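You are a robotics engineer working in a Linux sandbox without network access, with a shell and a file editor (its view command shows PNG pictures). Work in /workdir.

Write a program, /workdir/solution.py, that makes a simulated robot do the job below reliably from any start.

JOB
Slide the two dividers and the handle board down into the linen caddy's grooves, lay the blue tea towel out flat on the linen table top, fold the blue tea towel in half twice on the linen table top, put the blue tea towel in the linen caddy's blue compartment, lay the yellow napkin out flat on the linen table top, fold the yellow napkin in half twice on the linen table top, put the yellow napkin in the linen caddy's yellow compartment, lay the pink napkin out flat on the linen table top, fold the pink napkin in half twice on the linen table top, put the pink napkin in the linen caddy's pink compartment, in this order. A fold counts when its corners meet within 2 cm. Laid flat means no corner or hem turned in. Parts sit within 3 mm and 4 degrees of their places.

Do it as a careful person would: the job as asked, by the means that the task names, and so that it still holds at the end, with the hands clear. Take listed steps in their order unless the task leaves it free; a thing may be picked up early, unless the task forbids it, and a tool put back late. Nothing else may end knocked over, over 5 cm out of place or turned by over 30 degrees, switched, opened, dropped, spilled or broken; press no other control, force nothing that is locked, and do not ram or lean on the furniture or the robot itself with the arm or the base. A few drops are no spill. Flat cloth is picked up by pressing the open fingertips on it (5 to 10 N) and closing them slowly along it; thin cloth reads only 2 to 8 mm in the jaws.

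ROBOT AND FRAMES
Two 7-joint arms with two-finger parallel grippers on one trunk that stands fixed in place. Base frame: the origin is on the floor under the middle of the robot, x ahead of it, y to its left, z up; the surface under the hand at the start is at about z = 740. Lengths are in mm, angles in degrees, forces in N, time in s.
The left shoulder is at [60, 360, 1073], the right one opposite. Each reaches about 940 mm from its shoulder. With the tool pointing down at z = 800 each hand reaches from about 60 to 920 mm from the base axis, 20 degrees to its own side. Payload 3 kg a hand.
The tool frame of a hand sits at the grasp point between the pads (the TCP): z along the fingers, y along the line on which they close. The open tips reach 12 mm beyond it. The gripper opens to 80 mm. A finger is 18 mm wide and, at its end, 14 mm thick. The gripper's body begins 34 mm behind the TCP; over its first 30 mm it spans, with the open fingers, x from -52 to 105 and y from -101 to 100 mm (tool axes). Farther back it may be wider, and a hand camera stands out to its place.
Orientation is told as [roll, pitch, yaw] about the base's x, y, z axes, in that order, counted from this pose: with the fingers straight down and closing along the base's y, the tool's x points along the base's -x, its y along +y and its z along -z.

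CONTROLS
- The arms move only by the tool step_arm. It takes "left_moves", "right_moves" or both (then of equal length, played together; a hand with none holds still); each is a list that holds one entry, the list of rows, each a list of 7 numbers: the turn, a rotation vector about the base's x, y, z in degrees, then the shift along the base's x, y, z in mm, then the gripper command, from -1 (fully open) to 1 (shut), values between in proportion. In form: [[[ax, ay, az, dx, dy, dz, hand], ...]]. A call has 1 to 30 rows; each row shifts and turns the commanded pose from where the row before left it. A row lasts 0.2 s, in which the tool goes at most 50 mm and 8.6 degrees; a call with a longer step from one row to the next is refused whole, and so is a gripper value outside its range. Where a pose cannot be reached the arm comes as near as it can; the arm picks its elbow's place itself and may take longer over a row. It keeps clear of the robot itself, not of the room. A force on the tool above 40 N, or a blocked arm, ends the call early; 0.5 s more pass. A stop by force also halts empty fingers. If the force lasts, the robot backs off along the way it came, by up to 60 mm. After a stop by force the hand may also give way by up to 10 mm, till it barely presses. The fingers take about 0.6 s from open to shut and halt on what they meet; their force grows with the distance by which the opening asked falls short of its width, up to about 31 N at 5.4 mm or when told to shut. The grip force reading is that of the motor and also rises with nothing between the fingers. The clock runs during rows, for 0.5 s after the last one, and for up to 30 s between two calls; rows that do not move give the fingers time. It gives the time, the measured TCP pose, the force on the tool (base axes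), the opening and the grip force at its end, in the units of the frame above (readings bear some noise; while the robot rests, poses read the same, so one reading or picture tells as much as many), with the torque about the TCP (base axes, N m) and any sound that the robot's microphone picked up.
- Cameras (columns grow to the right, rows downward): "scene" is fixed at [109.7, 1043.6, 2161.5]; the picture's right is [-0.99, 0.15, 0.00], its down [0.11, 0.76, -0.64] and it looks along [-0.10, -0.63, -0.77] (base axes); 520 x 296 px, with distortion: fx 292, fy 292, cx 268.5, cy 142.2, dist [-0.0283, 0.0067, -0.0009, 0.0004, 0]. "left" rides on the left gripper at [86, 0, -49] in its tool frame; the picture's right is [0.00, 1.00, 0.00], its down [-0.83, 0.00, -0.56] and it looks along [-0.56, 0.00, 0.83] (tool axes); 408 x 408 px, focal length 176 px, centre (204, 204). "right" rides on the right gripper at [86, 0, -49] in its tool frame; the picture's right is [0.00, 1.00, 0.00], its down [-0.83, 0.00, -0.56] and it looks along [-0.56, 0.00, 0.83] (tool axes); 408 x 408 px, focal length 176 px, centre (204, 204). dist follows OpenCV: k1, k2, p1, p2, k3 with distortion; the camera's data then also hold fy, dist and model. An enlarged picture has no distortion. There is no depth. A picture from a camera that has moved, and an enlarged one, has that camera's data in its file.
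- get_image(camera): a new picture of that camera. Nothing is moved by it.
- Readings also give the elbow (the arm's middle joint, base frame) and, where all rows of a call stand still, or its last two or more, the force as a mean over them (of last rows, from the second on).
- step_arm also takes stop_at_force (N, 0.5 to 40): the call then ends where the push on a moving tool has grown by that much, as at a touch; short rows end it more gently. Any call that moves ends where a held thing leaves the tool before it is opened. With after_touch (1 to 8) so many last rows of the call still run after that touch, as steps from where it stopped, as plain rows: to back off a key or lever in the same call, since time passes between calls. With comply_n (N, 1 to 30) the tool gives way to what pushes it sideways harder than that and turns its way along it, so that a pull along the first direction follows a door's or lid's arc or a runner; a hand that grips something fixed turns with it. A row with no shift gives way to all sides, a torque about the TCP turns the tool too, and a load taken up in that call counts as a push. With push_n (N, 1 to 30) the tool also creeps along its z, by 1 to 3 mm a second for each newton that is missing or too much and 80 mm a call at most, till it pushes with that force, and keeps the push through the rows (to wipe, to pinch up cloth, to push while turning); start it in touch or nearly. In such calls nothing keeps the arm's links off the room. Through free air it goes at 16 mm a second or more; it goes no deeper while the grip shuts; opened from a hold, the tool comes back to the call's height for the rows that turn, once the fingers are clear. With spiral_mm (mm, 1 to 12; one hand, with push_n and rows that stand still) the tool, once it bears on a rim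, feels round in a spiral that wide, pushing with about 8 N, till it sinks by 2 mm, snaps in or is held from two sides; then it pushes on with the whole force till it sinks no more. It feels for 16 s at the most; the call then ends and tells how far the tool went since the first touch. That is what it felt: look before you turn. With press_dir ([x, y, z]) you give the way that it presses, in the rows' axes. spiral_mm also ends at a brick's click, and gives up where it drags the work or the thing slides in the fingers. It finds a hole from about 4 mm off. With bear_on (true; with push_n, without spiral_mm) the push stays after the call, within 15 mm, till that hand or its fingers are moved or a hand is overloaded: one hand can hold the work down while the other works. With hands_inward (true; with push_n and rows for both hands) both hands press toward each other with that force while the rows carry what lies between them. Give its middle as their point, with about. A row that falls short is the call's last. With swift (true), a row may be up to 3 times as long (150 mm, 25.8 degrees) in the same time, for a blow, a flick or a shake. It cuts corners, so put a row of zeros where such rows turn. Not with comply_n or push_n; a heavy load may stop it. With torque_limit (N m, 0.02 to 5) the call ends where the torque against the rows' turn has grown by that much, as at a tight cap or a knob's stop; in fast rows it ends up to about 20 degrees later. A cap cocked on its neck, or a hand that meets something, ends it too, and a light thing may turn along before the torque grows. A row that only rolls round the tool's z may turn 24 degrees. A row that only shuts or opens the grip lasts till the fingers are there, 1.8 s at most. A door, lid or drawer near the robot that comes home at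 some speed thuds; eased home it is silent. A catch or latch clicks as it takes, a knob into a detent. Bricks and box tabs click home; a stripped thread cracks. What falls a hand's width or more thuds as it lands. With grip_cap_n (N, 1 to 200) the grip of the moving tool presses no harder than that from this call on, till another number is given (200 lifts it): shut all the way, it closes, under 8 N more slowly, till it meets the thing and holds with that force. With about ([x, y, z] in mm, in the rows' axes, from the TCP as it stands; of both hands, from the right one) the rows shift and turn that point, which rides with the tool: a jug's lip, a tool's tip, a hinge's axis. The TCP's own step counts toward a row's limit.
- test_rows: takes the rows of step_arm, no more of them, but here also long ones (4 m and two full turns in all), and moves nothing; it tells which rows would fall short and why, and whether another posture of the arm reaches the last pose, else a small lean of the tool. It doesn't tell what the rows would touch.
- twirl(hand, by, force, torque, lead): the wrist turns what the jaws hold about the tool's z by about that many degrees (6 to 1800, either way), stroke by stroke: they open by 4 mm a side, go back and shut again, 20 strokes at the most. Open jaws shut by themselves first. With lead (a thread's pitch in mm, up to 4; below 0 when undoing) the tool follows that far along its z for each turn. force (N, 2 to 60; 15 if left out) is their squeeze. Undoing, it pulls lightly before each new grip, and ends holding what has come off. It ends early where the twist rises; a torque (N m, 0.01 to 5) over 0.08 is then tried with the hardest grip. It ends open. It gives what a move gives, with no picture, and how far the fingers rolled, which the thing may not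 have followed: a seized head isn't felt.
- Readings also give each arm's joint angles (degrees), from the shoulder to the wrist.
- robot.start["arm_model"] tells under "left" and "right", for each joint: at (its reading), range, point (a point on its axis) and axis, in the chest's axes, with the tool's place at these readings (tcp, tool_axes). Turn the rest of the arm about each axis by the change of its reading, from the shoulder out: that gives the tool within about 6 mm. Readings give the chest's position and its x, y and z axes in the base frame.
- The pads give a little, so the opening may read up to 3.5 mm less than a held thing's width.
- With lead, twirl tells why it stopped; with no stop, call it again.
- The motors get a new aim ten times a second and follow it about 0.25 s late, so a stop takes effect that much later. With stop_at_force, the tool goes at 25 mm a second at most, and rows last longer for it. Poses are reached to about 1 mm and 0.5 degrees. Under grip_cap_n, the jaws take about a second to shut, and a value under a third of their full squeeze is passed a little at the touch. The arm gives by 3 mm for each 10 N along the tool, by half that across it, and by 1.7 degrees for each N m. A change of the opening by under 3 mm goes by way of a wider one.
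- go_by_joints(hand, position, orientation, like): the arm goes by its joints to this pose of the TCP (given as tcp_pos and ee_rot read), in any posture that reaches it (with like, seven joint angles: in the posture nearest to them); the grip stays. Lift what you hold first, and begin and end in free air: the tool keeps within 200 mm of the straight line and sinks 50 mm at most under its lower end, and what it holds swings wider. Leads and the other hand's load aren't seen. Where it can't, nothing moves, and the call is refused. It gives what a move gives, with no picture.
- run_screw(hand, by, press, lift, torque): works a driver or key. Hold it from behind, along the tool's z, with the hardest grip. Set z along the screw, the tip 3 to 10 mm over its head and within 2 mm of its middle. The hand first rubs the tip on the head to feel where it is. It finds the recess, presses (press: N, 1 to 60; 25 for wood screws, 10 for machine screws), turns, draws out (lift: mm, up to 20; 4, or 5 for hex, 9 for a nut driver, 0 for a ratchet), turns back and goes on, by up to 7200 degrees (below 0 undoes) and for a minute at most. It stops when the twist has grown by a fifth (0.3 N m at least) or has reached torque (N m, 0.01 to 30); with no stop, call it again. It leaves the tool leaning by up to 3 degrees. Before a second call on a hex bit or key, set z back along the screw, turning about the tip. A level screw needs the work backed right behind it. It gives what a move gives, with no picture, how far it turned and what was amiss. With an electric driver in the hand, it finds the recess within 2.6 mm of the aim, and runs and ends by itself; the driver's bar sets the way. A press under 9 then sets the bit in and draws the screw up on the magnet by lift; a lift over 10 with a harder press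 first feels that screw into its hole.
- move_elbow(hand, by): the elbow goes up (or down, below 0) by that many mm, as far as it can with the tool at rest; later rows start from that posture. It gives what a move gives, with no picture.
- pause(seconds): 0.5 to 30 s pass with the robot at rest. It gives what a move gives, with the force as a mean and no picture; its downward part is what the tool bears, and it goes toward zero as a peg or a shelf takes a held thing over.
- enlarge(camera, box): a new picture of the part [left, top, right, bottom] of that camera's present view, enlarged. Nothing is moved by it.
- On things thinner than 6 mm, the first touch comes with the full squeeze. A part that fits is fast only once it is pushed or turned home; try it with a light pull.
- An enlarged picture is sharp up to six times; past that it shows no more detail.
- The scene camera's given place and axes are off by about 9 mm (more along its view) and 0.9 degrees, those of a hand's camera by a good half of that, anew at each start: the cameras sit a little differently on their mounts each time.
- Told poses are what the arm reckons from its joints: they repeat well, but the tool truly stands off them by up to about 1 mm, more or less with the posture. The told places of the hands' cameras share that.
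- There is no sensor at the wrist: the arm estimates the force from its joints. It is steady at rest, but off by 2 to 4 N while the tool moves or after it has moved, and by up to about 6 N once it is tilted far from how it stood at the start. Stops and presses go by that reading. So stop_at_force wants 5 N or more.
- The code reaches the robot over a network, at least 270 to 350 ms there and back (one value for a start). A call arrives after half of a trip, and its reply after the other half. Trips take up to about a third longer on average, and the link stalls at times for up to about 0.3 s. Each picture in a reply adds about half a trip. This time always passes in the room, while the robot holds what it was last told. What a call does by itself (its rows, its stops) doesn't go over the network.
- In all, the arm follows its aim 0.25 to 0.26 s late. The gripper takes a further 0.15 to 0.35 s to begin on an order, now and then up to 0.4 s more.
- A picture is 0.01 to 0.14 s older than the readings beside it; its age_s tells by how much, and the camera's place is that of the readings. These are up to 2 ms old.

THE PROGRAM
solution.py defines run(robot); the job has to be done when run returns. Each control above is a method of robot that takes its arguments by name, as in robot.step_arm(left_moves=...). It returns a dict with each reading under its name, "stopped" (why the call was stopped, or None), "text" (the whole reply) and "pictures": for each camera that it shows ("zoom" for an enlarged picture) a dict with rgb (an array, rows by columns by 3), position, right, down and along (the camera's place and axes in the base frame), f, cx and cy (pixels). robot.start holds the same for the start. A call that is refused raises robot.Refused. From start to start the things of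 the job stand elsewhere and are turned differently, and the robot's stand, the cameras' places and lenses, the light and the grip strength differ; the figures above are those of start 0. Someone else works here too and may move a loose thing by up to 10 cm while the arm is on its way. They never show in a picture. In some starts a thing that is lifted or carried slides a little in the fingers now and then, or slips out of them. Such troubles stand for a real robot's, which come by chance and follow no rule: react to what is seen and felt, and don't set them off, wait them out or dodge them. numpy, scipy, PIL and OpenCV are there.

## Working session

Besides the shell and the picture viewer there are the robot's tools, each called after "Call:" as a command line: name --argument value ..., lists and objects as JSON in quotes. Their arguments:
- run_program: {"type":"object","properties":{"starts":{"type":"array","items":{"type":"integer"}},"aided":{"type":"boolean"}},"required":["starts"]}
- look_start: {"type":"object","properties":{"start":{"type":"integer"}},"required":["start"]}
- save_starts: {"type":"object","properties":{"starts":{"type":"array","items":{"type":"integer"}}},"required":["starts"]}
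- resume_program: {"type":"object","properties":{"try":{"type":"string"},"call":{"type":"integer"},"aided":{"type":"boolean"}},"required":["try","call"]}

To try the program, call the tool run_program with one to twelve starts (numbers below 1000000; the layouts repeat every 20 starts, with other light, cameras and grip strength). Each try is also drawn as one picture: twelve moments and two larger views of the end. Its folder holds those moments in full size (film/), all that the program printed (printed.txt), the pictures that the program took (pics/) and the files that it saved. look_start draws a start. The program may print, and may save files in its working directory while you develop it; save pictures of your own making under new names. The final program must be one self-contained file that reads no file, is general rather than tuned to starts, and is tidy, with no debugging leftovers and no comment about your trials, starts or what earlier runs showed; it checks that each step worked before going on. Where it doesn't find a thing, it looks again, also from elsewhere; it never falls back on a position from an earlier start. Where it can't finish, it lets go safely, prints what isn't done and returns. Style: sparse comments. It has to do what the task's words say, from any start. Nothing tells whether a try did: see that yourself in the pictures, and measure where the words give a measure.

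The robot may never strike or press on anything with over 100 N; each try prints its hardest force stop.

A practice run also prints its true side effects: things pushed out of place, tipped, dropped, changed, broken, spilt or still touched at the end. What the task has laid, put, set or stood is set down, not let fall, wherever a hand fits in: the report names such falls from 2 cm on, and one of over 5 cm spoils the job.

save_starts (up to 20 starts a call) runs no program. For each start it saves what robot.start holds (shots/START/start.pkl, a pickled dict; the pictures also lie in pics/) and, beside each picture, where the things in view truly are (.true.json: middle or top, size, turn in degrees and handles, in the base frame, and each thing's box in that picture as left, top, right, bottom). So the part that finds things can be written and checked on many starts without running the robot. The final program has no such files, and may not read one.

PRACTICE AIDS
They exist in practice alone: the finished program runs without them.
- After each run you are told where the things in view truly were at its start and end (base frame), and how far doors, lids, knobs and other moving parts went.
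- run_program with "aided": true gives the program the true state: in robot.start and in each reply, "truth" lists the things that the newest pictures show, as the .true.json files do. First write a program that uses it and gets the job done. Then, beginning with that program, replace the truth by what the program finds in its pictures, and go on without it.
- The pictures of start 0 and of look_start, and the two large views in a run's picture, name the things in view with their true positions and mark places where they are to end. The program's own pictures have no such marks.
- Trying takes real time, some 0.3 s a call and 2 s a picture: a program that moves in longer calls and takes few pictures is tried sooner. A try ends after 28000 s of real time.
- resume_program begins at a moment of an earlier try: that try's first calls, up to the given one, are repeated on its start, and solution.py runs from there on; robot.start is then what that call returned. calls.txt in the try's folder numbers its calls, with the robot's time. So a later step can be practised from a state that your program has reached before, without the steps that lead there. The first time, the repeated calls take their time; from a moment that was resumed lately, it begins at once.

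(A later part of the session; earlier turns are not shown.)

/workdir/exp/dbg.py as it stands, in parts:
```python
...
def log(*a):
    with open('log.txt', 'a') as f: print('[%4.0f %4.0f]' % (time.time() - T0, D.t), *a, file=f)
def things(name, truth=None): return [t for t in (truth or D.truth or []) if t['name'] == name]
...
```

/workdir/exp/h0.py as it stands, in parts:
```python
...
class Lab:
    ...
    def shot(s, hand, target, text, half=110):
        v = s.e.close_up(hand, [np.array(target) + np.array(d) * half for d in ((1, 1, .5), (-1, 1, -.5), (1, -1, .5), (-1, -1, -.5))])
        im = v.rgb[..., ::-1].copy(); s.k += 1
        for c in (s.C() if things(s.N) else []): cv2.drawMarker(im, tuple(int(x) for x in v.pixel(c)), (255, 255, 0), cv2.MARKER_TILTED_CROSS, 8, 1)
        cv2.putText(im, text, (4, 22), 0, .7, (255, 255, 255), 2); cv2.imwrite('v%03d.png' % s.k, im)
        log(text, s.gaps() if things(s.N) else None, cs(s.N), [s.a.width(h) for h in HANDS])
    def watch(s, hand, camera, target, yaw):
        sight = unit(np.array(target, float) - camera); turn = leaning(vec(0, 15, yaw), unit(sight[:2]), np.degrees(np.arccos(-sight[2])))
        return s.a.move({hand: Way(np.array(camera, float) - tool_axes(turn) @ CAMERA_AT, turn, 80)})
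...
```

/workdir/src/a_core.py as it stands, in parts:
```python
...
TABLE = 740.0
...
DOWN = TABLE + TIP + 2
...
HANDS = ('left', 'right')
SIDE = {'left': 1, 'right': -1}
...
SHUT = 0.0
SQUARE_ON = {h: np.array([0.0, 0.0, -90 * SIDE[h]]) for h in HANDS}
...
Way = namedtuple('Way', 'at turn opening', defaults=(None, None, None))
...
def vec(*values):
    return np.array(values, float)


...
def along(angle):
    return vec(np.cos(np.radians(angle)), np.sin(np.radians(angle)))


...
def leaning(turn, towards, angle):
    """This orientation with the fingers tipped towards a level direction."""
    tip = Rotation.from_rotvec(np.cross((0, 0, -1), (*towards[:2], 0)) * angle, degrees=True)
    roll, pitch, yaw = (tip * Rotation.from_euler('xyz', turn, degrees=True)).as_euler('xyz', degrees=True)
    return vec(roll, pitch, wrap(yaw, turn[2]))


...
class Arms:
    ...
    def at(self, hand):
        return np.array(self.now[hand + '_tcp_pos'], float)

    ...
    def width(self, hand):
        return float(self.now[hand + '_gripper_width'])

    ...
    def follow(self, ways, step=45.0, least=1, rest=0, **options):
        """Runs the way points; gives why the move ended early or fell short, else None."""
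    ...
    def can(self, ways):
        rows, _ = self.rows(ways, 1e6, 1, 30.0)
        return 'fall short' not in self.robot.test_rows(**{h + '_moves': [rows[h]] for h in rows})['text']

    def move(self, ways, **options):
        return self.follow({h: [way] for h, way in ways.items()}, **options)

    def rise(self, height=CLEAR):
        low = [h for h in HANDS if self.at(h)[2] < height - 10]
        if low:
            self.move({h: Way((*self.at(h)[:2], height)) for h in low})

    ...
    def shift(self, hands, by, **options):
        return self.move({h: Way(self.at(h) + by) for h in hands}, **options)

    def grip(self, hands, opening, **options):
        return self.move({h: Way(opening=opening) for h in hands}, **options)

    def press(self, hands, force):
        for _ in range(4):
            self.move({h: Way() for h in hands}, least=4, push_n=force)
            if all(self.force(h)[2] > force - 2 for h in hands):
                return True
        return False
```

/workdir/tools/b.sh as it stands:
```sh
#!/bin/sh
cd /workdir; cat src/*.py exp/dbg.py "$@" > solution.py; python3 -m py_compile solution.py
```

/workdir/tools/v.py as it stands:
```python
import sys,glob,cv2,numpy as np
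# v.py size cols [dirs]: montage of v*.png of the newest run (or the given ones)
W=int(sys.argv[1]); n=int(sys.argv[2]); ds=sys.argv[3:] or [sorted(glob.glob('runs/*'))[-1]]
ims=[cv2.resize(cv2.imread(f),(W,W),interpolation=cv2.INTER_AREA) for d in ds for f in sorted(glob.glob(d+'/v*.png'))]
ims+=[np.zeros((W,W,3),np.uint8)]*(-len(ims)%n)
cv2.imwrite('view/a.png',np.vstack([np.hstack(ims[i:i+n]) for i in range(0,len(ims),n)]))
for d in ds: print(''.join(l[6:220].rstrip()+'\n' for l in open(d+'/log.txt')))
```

```bash
cd /workdir; python3 tools/v.py 380 4
```

```text
 185] STOP stopped in row 2 (left hand): the arm was blocked (arm near the other arm); the commanded pose is now the measured one
 185] REACH left  (row 2: the arm would meet the other arm; short by 13.0 mm and 0.0 degrees) [509.9, 27.5, 883.2]
 185] REACH right (row 2: the arm would meet the other arm; short by 13.0 mm and 0.0 degrees) [388.8, -18.6, 883.7]
 197] pinch [(0.0, np.float64(853.2)), (0.0, np.float64(851.8))]
 197] pinched [14, 249, 9, 254, 263, 240] [[391,136,741],[388,122,741],[388,-127,744],[387,-118,742]] o=0.5 top=755 [0.0, 0.0]
 198] STOP stopped in row 2 (left hand): the arm was blocked (arm near the other arm); the commanded pose is now the measured one
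 198] REACH left  (row 2: the arm would meet the other arm; short by 10.0 mm and 0.0 degrees) [507.0, 25.3, 851.1]
 198] REACH right (row 2: the arm would meet the other arm; short by 9.0 mm and 0.0 degrees) [389.5, -17.4, 849.8]
 198] hang [14, 249, 9, 254, 263, 240] [[391,136,741],[388,122,741],[388,-127,744],[387,-118,742]] o=0.5 top=755 [0.0, 0.0]
 201] REACH left  (row 5: the arm would meet the other arm; short by 11.0 mm and 5.0 degrees) [442.6, 30.1, 865.7]
 210] fold2 [14, 249, 9, 254, 263, 240] [[391,136,741],[388,122,741],[388,-127,744],[387,-118,742]] o=0.5 top=755 [80.0, 80.0]
 213] side [14, 249, 9, 254, 263, 240] [[391,136,741],[388,122,741],[388,-127,744],[387,-118,742]] o=0.5 top=755 [80.0, 80.0]
```

View /workdir/view/a.png

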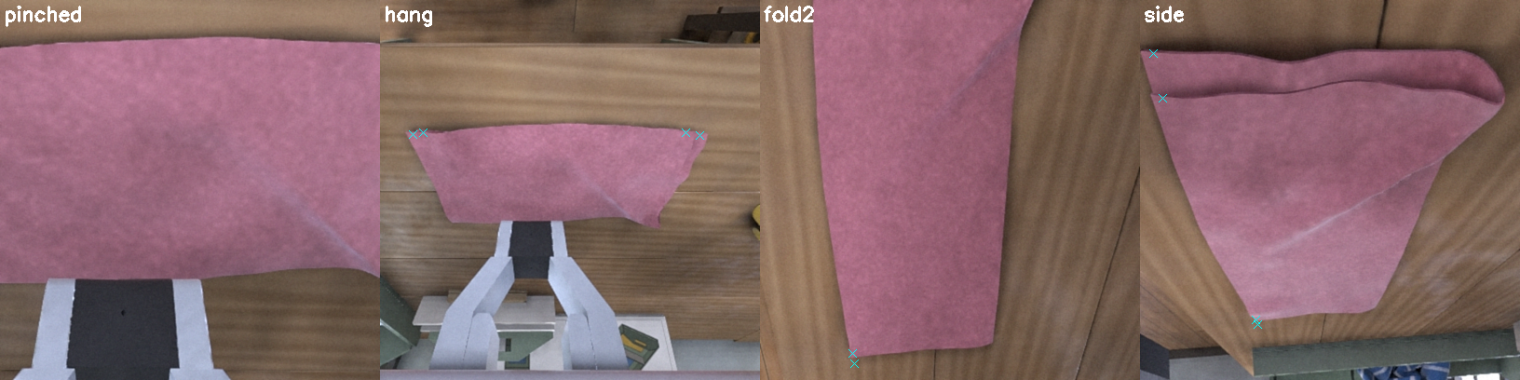

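```bash
cd /workdir; cat > exp/h4.py <<'E'
def run(robot):
    s = Lab(robot, 'pink napkin', 674, -11); a = s.a
    a.move({h: Way((450, SIDE[h] * 200, 900), SQUARE_ON[h], 76) for h in HANDS})
    for mid in ((450, 0), (380, 120), (600, -100)):
        for line in (90, 60, 45, 30, 0, 135):
            out = []
            for lean in (0, 10, 20):
                best = None
                for gap in (40, 55, 70, 80, 90, 100, 115, 130):
                    ways = {}
                    for h in HANDS:
                        u = along(line) * SIDE[h]; t = SQUARE_ON[h] + (0, 0, line - 90)
                        t = leaning(t, -u, lean)
                        ways[h] = [Way((*(mid + u * 110), 850), t), Way((*(mid + u * gap / 2), 800), t), Way((*(mid + u * gap / 2), 754), t)]
                    if a.can(ways): best = gap; break
                out.append(best)
            log(mid, line, out)
E
tools/b.sh exp/h0.py exp/h4.py
```

```text
(no output)
```

Call:
resume_program --try "022_start28" --call 71

```text
start 28: the program ran to its end; ended at 239 s after 154 calls; force stops 0; side effects: none; picture: runs/024_start28/film.png
truly, at the start (base frame, mm): caddy handle board middle [787.0, -100.0, 780.0], turned -89.0 degrees; white divider middle [711.0, -101.0, 765.0], turned -89.0 degrees; white divider middle [749.0, -100.0, 765.0], turned -89.0 degrees; blue tea towel middle [550.0, 7.0, 756.0], its own corners [[515.0, 61.0, 741.0], [432.0, -31.0, 741.0], [628.0, -35.0, 741.0], [572.0, 133.0, 741.0]], 41% lying open; linen table top top [674.0, -11.0, 740.0], turned -90.0 degrees; linen caddy's blue compartment top [626.0, -395.0, 748.0], turned -90.0 degrees; yellow napkin middle [453.0, 332.0, 758.0], its own corners [[382.0, 415.0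, 743.0], [359.0, 297.0, 741.0], [455.0, 259.0, 744.0], [570.0, 369.0, 745.0]], 34% lying open; linen caddy's yellow compartment top [460.0, -395.0, 748.0], turned -90.0 degrees; pink napkin middle [717.0, 392.0, 757.0], its own corners [[744.0, 501.0, 749.0], [724.0, 430.0, 741.0], [716.0, 244.0, 741.0], [649.0, 431.0, 741.0]], 36% lying open; linen caddy's pink compartment top [792.0, -395.0, 748.0], turned -90.0 degrees
truly, at the end (base frame, mm): caddy handle board middle [807.0, -100.0, 780.0], turned -89.0 degrees; white divider middle [726.0, -101.0, 765.0], turned -89.0 degrees; white divider middle [764.0, -100.0, 765.0], turned -89.0 degrees; blue tea towel middle [621.0, -403.0, 783.0], its own corners [[569.0, -427.0, 751.0], [556.0, -412.0, 749.0], [598.0, -419.0, 749.0], [670.0, -391.0, 749.0]], 15% lying open; linen table top top [674.0, -11.0, 740.0], turned -90.0 degrees; yellow napkin middle [453.0, 332.0, 758.0], its own corners [[382.0, 415.0, 743.0], [359.0, 297.0, 741.0], [455.0, 259.0, 744.0], [570.0, 369.0, 745.0]], 34% lying open; linen caddy's yellow compartment top [460.0, -395.0, 748.0], turned -90.0 degrees; pink napkin middle [444.0, 6.0, 742.0], its own corners [[391.0, 136.0, 741.0], [388.0, 122.0, 741.0], [388.0, -127.0, 744.0], [387.0, -118.0, 742.0]], 50% lying open; linen caddy middle [626.0, -395.0, 779.0], turned -90.0 degrees; slotted holder middle [764.0, -100.0, 748.0], turned -89.0 degrees
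```

```bash
cd /workdir; cut -c13- $(ls -d runs/* | tail -1)/log.txt
```

```text
(450, 0) 90 [80, 40, 40]
(450, 0) 60 [80, 40, 40]
(450, 0) 45 [80, 40, 40]
(450, 0) 30 [80, 40, 40]
(450, 0) 0 [None, 130, 40]
(450, 0) 135 [80, 40, 40]
(380, 120) 90 [80, 40, 40]
(380, 120) 60 [80, 40, 40]
(380, 120) 45 [80, 40, 40]
(380, 120) 30 [80, 55, 40]
(380, 120) 0 [None, 55, 40]
(380, 120) 135 [80, 40, 80]
(600, -100) 90 [80, 40, 40]
(600, -100) 60 [80, 40, 40]
(600, -100) 45 [80, 40, 40]
(600, -100) 30 [55, 70, 40]
(600, -100) 0 [None, None, None]
(600, -100) 135 [None, 80, 40]
```

```bash
cd /workdir
cat > exp/h3.py <<'E'
def pair(mid, line, gap, lean, z, back=0, opening=None):
    return {h: Way((*(mid + along(line) * SIDE[h] * gap / 2), z), leaning(leaning(SQUARE_ON[h] + (0, 0, line - 90), -along(line) * SIDE[h], lean), -along(line - 90), back), opening) for h in HANDS}
def chain(*ps): return {h: [p[h] for p in ps] for h in ps[0]}
def close(s, hands, opening, force=7):
    arms = s.a
    arms.press(hands, force); z = [arms.at(h)[2] for h in hands]
    steps = np.linspace(opening, 9, int(opening / 10) + 1)[1:]
    arms.follow({h: [Way(opening=w) for w in steps] for h in hands}, push_n=force, rest=2)
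    arms.follow({h: [Way(arms.at(h) + (0, 0, 3)), Way(opening=SHUT)] for h in hands})
    log('pinch', [arms.width(h) for h in hands], np.array(z))
E
cat > exp/h5.py <<'E'
def run(robot):
    s = Lab(robot, 'pink napkin', 674, -11); a = s.a
    W = 76; drop = 125; mid = vec(447, 3); G = 80; L = 18; F = s.front
    a.move({h: Way((450, SIDE[h] * 200, 900), SQUARE_ON[h], 76) for h in HANDS})
    if a.follow(chain(pair(mid, 20, 220, L, 850, 0, W), pair(mid, 0, G, L, 800), pair(mid, 0, G, L, 764))): return
    close(s, HANDS, W)
    s.shot('right', (440, 3, 760), 'pinched', 70)
    top = DOWN + drop + 25
    a.follow(chain(pair(mid, 0, G, L, 850), pair(mid, 30, G, L, top), pair(vec(F + 60, 0), 90, G, L, top)), step=25, rest=1)
    s.shot('right', (s.front + 60, 0, 830), 'hang', 90)
    a.follow(chain(*[pair(vec(x, 0), 90, G, 8, z, b) for x, z, b in [(F - 28, DOWN + drop + 15, 15), (F - 28, DOWN + 0.6 * drop, 22), (F + 0.7 * drop, DOWN + 0.5 * drop, 22), (F + drop + 45, TABLE + 30, 22)]]), step=20)
    a.grip(HANDS, 26, rest=1); a.shift(HANDS, (25, 0, 45), step=15); a.rise()
    a.move({h: Way((450, SIDE[h] * 200, 900), SQUARE_ON[h], 76) for h in HANDS})
    s.top('fold2', at=(s.front + 110, 0, 742), half=100)
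    m = vec(*things(s.N)[0]['centre']); s.watch('left', m + (-20, 220, 110), m, -90); s.shot('left', m + (0, 30, 0), 'side', 70)
    a.rise(1000)
E
tools/b.sh exp/h0.py exp/h3.py exp/h5.py
```

```text
(no output)
```

Call:
resume_program --try "022_start28" --call 71 --aided true

```text
start 28: the program ran to its end; ended at 221 s after 20 calls; force stops 0; side effects: none; picture: runs/025_start28/film.png
truly, at the start (base frame, mm): caddy handle board middle [787.0, -100.0, 780.0], turned -89.0 degrees; white divider middle [711.0, -101.0, 765.0], turned -89.0 degrees; white divider middle [749.0, -100.0, 765.0], turned -89.0 degrees; blue tea towel middle [550.0, 7.0, 756.0], its own corners [[515.0, 61.0, 741.0], [432.0, -31.0, 741.0], [628.0, -35.0, 741.0], [572.0, 133.0, 741.0]], 41% lying open; linen table top top [674.0, -11.0, 740.0], turned -90.0 degrees; linen caddy's blue compartment top [626.0, -395.0, 748.0], turned -90.0 degrees; yellow napkin middle [453.0, 332.0, 758.0], its own corners [[382.0, 415.0, 743.0], [359.0, 297.0, 741.0], [455.0, 259.0, 744.0], [570.0, 369.0, 745.0]], 34% lying open; linen caddy's yellow compartment top [460.0, -395.0, 748.0], turned -90.0 degrees; pink napkin middle [717.0, 392.0, 757.0], its own corners [[744.0, 501.0, 749.0], [724.0, 430.0, 741.0], [716.0, 244.0, 741.0], [649.0, 431.0, 741.0]], 36% lying open; linen caddy's pink compartment top [792.0, -395.0, 748.0], turned -90.0 degrees
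truly, at the end (base frame, mm): caddy handle board middle [807.0, -100.0, 780.0], turned -89.0 degrees; white divider middle [726.0, -101.0, 765.0], turned -89.0 degrees; white divider middle [764.0, -100.0, 765.0], turned -89.0 degrees; blue tea towel middle [621.0, -403.0, 783.0], its own corners [[569.0, -427.0, 751.0], [556.0, -412.0, 749.0], [598.0, -419.0, 749.0], [670.0, -391.0, 749.0]], 15% lying open; linen table top top [674.0, -11.0, 740.0], turned -90.0 degrees; yellow napkin middle [453.0, 332.0, 758.0], its own corners [[382.0, 415.0, 743.0], [359.0, 297.0, 741.0], [455.0, 259.0, 744.0], [570.0, 369.0, 745.0]], 34% lying open; linen caddy's yellow compartment top [460.0, -395.0, 748.0], turned -90.0 degrees; pink napkin middle [461.0, -11.0, 745.0], its own corners [[395.0, -65.0, 746.0], [406.0, -68.0, 747.0], [411.0, -77.0, 741.0], [409.0, -73.0, 741.0]], 26% lying open; linen caddy's pink compartment top [792.0, -395.0, 748.0], turned -90.0 degrees; linen caddy middle [626.0, -395.0, 779.0], turned -90.0 degrees
```

```bash
cd /workdir; python3 tools/v.py 380 4
```

```text
 193] pinch [8.5, 3.0] [755.9 756.7]
 193] pinched [17, 182, 5, 194, 199, 177] [[391,108,741],[388,91,742],[380,-91,744],[381,-86,742]] o=0.38 top=774 [8.5, 3.0]
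 198] hang [18, 21, 17, 18, 28, 5] [[387,-57,780],[388,-58,798],[404,-71,797],[389,-63,797]] o=0.08 top=920 [3.2, 3.0]
 215] fold2 [11, 12, 4, 17, 21, 8] [[395,-65,746],[406,-68,747],[411,-77,741],[409,-73,741]] o=0.26 top=762 [79.5, 79.5]
 218] side [11, 12, 4, 17, 21, 8] [[395,-65,746],[406,-68,747],[411,-77,741],[409,-73,741]] o=0.26 top=762 [79.5, 79.5]
```

View /workdir/view/a.png

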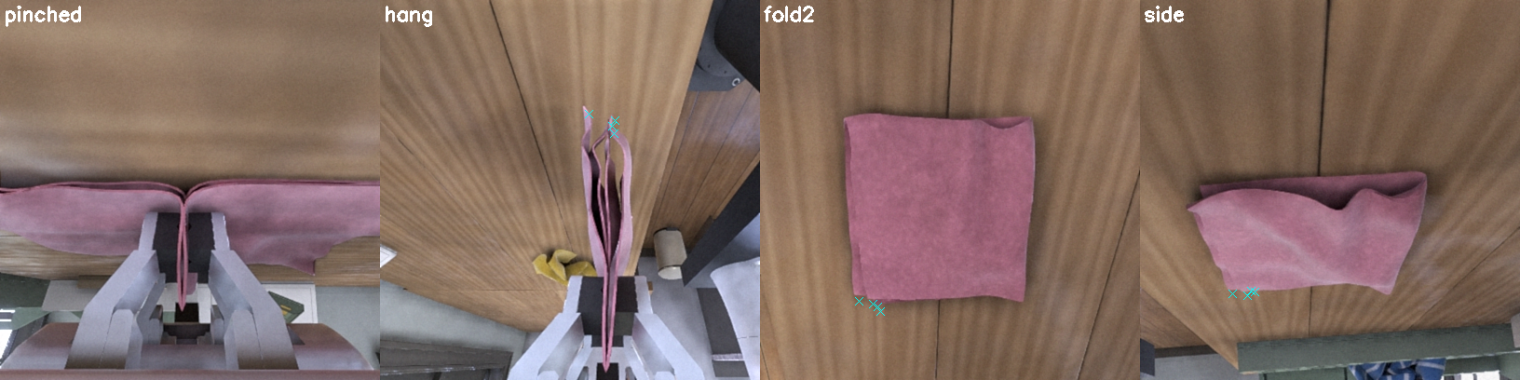

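```bash
cd /workdir; tail -2 runs/025_start28/calls.txt
cat > exp/h6.py <<'E'
def run(robot):
    s = Lab(robot, 'pink napkin', 674, -11); a = s.a; h = 'right'
    edge = vec(524, -8); n = vec(1, 0); d = 30; W = d + 14; drop = 125
    a.move({'left': Way((450, 250, 950), SQUARE_ON['left'], 80), h: Way((*(edge + n * (W / 2 - d)), 860), vec(0, 0, 90), W)})
    s.watch('left', vec(500, 190, 830), (520, 0, 750), -90)
    a.move({h: Way((*(edge + n * (W / 2 - d)), 764))}); a.press([h], 6); p = a.at(h); log(p)
    steps = np.linspace(W, 10, 6)[1:]
    a.follow({h: [Way(p - (*(n * (W - w) / 2), 0), opening=w) for w in steps]}, rest=2, least=2)
    s.shot('left', (505, -8, 755), 'closed', 45)
    a.follow({h: [Way(a.at(h) + (0, 0, 2)), Way(opening=SHUT)]}); log('w', a.width(h))
    s.shot('left', (505, -8, 755), 'shut', 45)
    p = a.at(h)[:2]; top = 800 + drop + 25
    a.follow({h: [Way((*(p - n * drop * .25), DOWN + drop * .5)), Way((*(p - n * drop * .7), DOWN + drop))]}, step=20, rest=1)
    s.shot('left', a.at(h) - (0, 0, 50), 'hang', 80)
    c = s.cad + (166, 0); g = -1; R = vec(0, 0, 0); end = 60
    a.follow({h: [Way((*a.at(h)[:2], top)), Way((c[0], c[1] - g * 160, top), R)]}, step=25, rest=1); s.shot(h, a.at(h) - (0, 0, 60), 'over', 90)
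    a.follow({h: [Way((c[0], c[1] - g * 140, 775 + drop)), Way((c[0], c[1] - g * 70, 765 + drop * .8), leaning(R, (0, -g), 10)), Way((c[0], c[1] - g * 10, 760 + drop * .55), leaning(R, (0, -g), 15)), Way((c[0], c[1] + g * end, 783), leaning(R, (0, -g), 15))]}, step=15)
    s.shot(h, (*c, 760), 'down', 90)
    a.grip([h], 26, rest=1); a.shift([h], (0, g * 15, 50), step=15); a.rise(900)
    s.watch(h, vec(c[0] - 80, c[1], 1030), (*c, 750), 0); s.shot(h, (*c, 750), 'end', 110)
E
tools/b.sh exp/h0.py exp/h3.py exp/h6.py
```

```text
90 218.8 s enlarge
91 220.5 s step_arm
```

Call:
resume_program --try "025_start28" --call 91 --aided true

```text
start 28: the program ran to its end; ended at 268 s after 20 calls; force stops 0; side effects: none; picture: runs/026_start28/film.png
truly, at the start (base frame, mm): caddy handle board middle [787.0, -100.0, 780.0], turned -89.0 degrees; white divider middle [711.0, -101.0, 765.0], turned -89.0 degrees; white divider middle [749.0, -100.0, 765.0], turned -89.0 degrees; blue tea towel middle [550.0, 7.0, 756.0], its own corners [[515.0, 61.0, 741.0], [432.0, -31.0, 741.0], [628.0, -35.0, 741.0], [572.0, 133.0, 741.0]], 41% lying open; linen table top top [674.0, -11.0, 740.0], turned -90.0 degrees; linen caddy's blue compartment top [626.0, -395.0, 748.0], turned -90.0 degrees; yellow napkin middle [453.0, 332.0, 758.0], its own corners [[382.0, 415.0, 743.0], [359.0, 297.0, 741.0], [455.0, 259.0, 744.0], [570.0, 369.0, 745.0]], 34% lying open; linen caddy's yellow compartment top [460.0, -395.0, 748.0], turned -90.0 degrees; pink napkin middle [717.0, 392.0, 757.0], its own corners [[744.0, 501.0, 749.0], [724.0, 430.0, 741.0], [716.0, 244.0, 741.0], [649.0, 431.0, 741.0]], 36% lying open; linen caddy's pink compartment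 top [792.0, -395.0, 748.0], turned -90.0 degrees
truly, at the end (base frame, mm): caddy handle board middle [807.0, -100.0, 780.0], turned -89.0 degrees; white divider middle [726.0, -101.0, 765.0], turned -89.0 degrees; white divider middle [764.0, -100.0, 765.0], turned -89.0 degrees; blue tea towel middle [621.0, -403.0, 783.0], its own corners [[569.0, -427.0, 751.0], [556.0, -412.0, 749.0], [598.0, -419.0, 749.0], [670.0, -391.0, 749.0]], 15% lying open; linen table top top [674.0, -11.0, 740.0], turned -90.0 degrees; yellow napkin middle [453.0, 332.0, 758.0], its own corners [[382.0, 415.0, 743.0], [359.0, 297.0, 741.0], [455.0, 259.0, 744.0], [570.0, 369.0, 745.0]], 34% lying open; linen caddy's yellow compartment top [460.0, -395.0, 748.0], turned -90.0 degrees; pink napkin middle [779.0, -407.0, 754.0], its own corners [[711.0, -354.0, 760.0], [711.0, -383.0, 753.0], [712.0, -358.0, 749.0], [713.0, -360.0, 752.0]], 27% lying open; linen caddy's pink compartment top [792.0, -395.0, 748.0], turned -90.0 degrees; linen caddy middle [626.0, -395.0, 779.0], turned -90.0 degrees; slotted holder middle [764.0, -100.0, 748.0], turned -89.0 degrees; caddy leaflet middle [923.0, 51.0, 873.0], turned -90.0 degrees
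```

```bash
cd /workdir; python3 tools/v.py 330 3
```

```text
 231] [516.4  -7.6 755. ]
 234] closed [17, 7, 4, 17, 20, 5] [[391,-69,746],[408,-73,746],[408,-78,741],[406,-74,741]] o=0.23 top=783 [79.5, 9.9]
 241] w 2.2
 241] shut [20, 8, 4, 15, 18, 9] [[392,-74,747],[412,-78,746],[407,-81,741],[405,-77,741]] o=0.24 top=780 [79.5, 2.2]
 244] hang [46, 54, 19, 9, 25, 42] [[395,-71,756],[379,-78,799],[418,-80,762],[400,-73,763]] o=0.1 top=892 [79.5, 2.2]
 250] over [59, 73, 20, 9, 25, 57] [[724,-226,828],[729,-186,871],[717,-249,836],[722,-230,836]] o=0.1 top=962 [79.5, 2.2]
 256] down [32, 28, 7, 11, 15, 24] [[712,-354,763],[712,-385,756],[712,-358,749],[713,-361,755]] o=0.23 top=806 [79.5, 2.2]
 268] end [30, 25, 4, 10, 12, 23] [[711,-354,760],[711,-383,753],[712,-358,749],[713,-360,752]] o=0.27 top=780 [79.5, 80.0]
```

View /workdir/view/a.png

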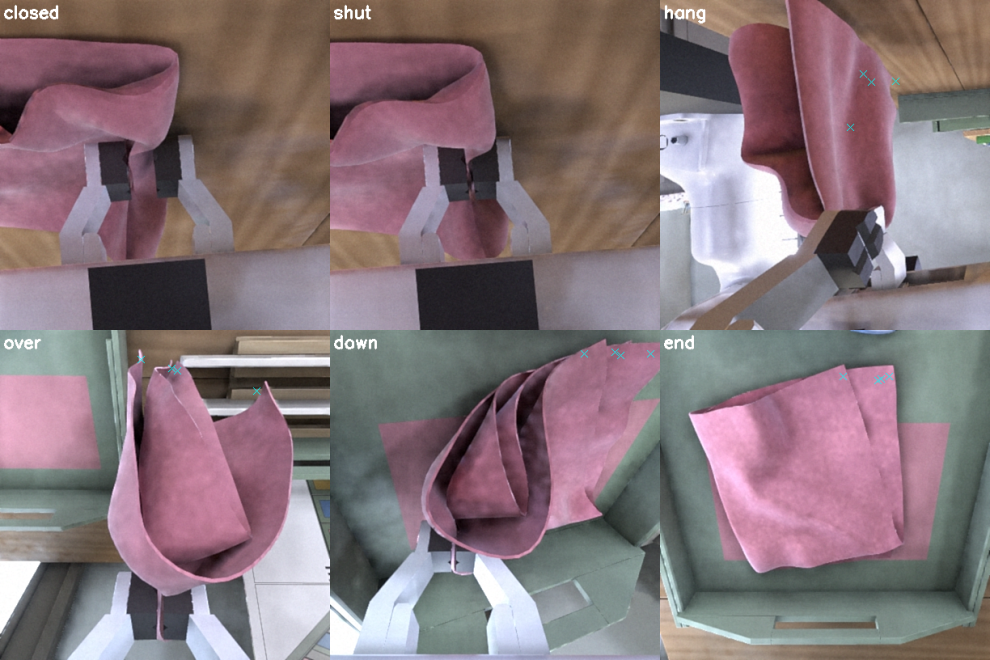

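```bash
cd /workdir
cat >> exp/h3.py <<'E'
def put(s, h, drop, end, lean=15):
    a = s.a; top = 800 + drop + 25
    c = s.cad + (166, 0); g = -1; R = vec(0, 0, 0)
    a.follow({h: [Way((*a.at(h)[:2], top)), Way((c[0], c[1] - g * 160, top), R)]}, step=25, rest=1); s.shot(h, a.at(h) - (0, 0, 60), 'over', 90)
    a.follow({h: [Way((c[0], c[1] - g * 140, 775 + drop)), Way((c[0], c[1] - g * 70, 765 + drop * .8), leaning(R, (0, -g), 10)), Way((c[0], c[1] - g * 10, 760 + drop * .55), leaning(R, (0, -g), lean)), Way((c[0], c[1] + g * end, 783), leaning(R, (0, -g), lean))]}, step=15)
    a.grip([h], 26, rest=1); a.shift([h], (0, g * 15, 50), step=15); a.rise(900)
    s.watch(h, vec(c[0] - 80, c[1], 1030), (*c, 750), 0); s.shot(h, (*c, 750), 'end', 110)
E
cat > exp/h6.py <<'E'
def run(robot):
    s = Lab(robot, 'pink napkin', 674, -11); a = s.a; h = 'right'
    edge = vec(524, -18); n = vec(1, 0); d = 45; W = d + 12; drop = 110; T = leaning(vec(0, 0, 90), -n, 3)
    a.move({'left': Way((450, 300, 950), SQUARE_ON['left'], 80), h: Way((*(edge + n * (W / 2 - d)), 860), T, W)})
    a.move({h: Way((*(edge + n * (W / 2 - d)), 764))}); a.press([h], 7); p = a.at(h); log(p)
    s.shot(h, (505, -45, 755), 'pressed', 38)
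    for ws in ((50, 43, 36), (29, 22), (15, 8)):
        a.follow({h: [Way(p - (*(n * (W - w) / 2), 1), opening=w) for w in ws]}, rest=1, least=2)
        s.shot(h, (495, -45, 758), str(ws[-1]), 38)
    a.follow({h: [Way(a.at(h) + (0, 0, 2)), Way(opening=SHUT)]}); log('w', a.width(h))
    p = a.at(h)[:2]
    a.follow({h: [Way((*(p - n * drop * .25), DOWN + drop * .5)), Way((*(p - n * drop * .7), DOWN + drop))]}, step=20, rest=1)
    put(s, h, drop, 50)
E
tools/b.sh exp/h0.py exp/h3.py exp/h6.py
```

```text
(no output)
```

Call:
resume_program --try "025_start28" --call 91 --aided true

```text
start 28: the program ran to its end; ended at 260 s after 21 calls; force stops 0; side effects: none; picture: runs/027_start28/film.png
truly, at the start (base frame, mm): caddy handle board middle [787.0, -100.0, 780.0], turned -89.0 degrees; white divider middle [711.0, -101.0, 765.0], turned -89.0 degrees; white divider middle [749.0, -100.0, 765.0], turned -89.0 degrees; blue tea towel middle [550.0, 7.0, 756.0], its own corners [[515.0, 61.0, 741.0], [432.0, -31.0, 741.0], [628.0, -35.0, 741.0], [572.0, 133.0, 741.0]], 41% lying open; linen table top top [674.0, -11.0, 740.0], turned -90.0 degrees; linen caddy's blue compartment top [626.0, -395.0, 748.0], turned -90.0 degrees; yellow napkin middle [453.0, 332.0, 758.0], its own corners [[382.0, 415.0, 743.0], [359.0, 297.0, 741.0], [455.0, 259.0, 744.0], [570.0, 369.0, 745.0]], 34% lying open; linen caddy's yellow compartment top [460.0, -395.0, 748.0], turned -90.0 degrees; pink napkin middle [717.0, 392.0, 757.0], its own corners [[744.0, 501.0, 749.0], [724.0, 430.0, 741.0], [716.0, 244.0, 741.0], [649.0, 431.0, 741.0]], 36% lying open; linen caddy's pink compartment top [792.0, -395.0, 748.0], turned -90.0 degrees
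truly, at the end (base frame, mm): caddy handle board middle [807.0, -100.0, 780.0], turned -89.0 degrees; white divider middle [726.0, -101.0, 765.0], turned -89.0 degrees; white divider middle [764.0, -100.0, 765.0], turned -89.0 degrees; blue tea towel middle [621.0, -403.0, 783.0], its own corners [[569.0, -427.0, 751.0], [556.0, -412.0, 749.0], [598.0, -419.0, 749.0], [670.0, -391.0, 749.0]], 15% lying open; linen table top top [674.0, -11.0, 740.0], turned -90.0 degrees; yellow napkin middle [453.0, 332.0, 758.0], its own corners [[382.0, 415.0, 743.0], [359.0, 297.0, 741.0], [455.0, 259.0, 744.0], [570.0, 369.0, 745.0]], 34% lying open; linen caddy's yellow compartment top [460.0, -395.0, 748.0], turned -90.0 degrees; pink napkin middle [799.0, -424.0, 753.0], its own corners [[743.0, -355.0, 754.0], [738.0, -373.0, 751.0], [747.0, -364.0, 749.0], [747.0, -365.0, 749.0]], 28% lying open; linen caddy's pink compartment top [792.0, -395.0, 748.0], turned -90.0 degrees; linen caddy middle [626.0, -395.0, 779.0], turned -90.0 degrees; slotted holder middle [764.0, -100.0, 748.0], turned -89.0 degrees
```

```bash
cd /workdir; python3 tools/v.py 330 3
```

```text
 229] [507.2 -18.8 755.2]
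 229] pressed [10, 12, 4, 17, 21, 8] [[395,-65,746],[405,-68,746],[411,-77,741],[409,-73,741]] o=0.26 top=761 [79.5, 57.0]
 232] 36 [11, 11, 4, 16, 20, 7] [[393,-65,746],[404,-68,746],[409,-76,741],[406,-73,741]] o=0.25 top=765 [79.5, 34.7]
 235] 22 [17, 7, 5, 17, 21, 5] [[387,-59,746],[403,-66,745],[403,-72,741],[400,-68,741]] o=0.24 top=770 [79.5, 22.2]
 238] STOP stopped in row 5 (right hand): the held thing left the tool; the commanded pose is now the measured one
 238] 8 [17, 8, 5, 16, 20, 5] [[385,-57,746],[401,-63,744],[400,-70,741],[398,-65,741]] o=0.21 top=776 [79.5, 7.5]
 240] w 3.4
 248] over [21, 25, 17, 9, 19, 14] [[752,-223,828],[746,-226,848],[752,-242,830],[754,-226,836]] o=0.08 top=955 [79.5, 3.4]
 259] end [19, 13, 1, 12, 11, 12] [[743,-355,754],[738,-373,751],[747,-364,749],[747,-365,749]] o=0.28 top=770 [79.5, 79.8]
```

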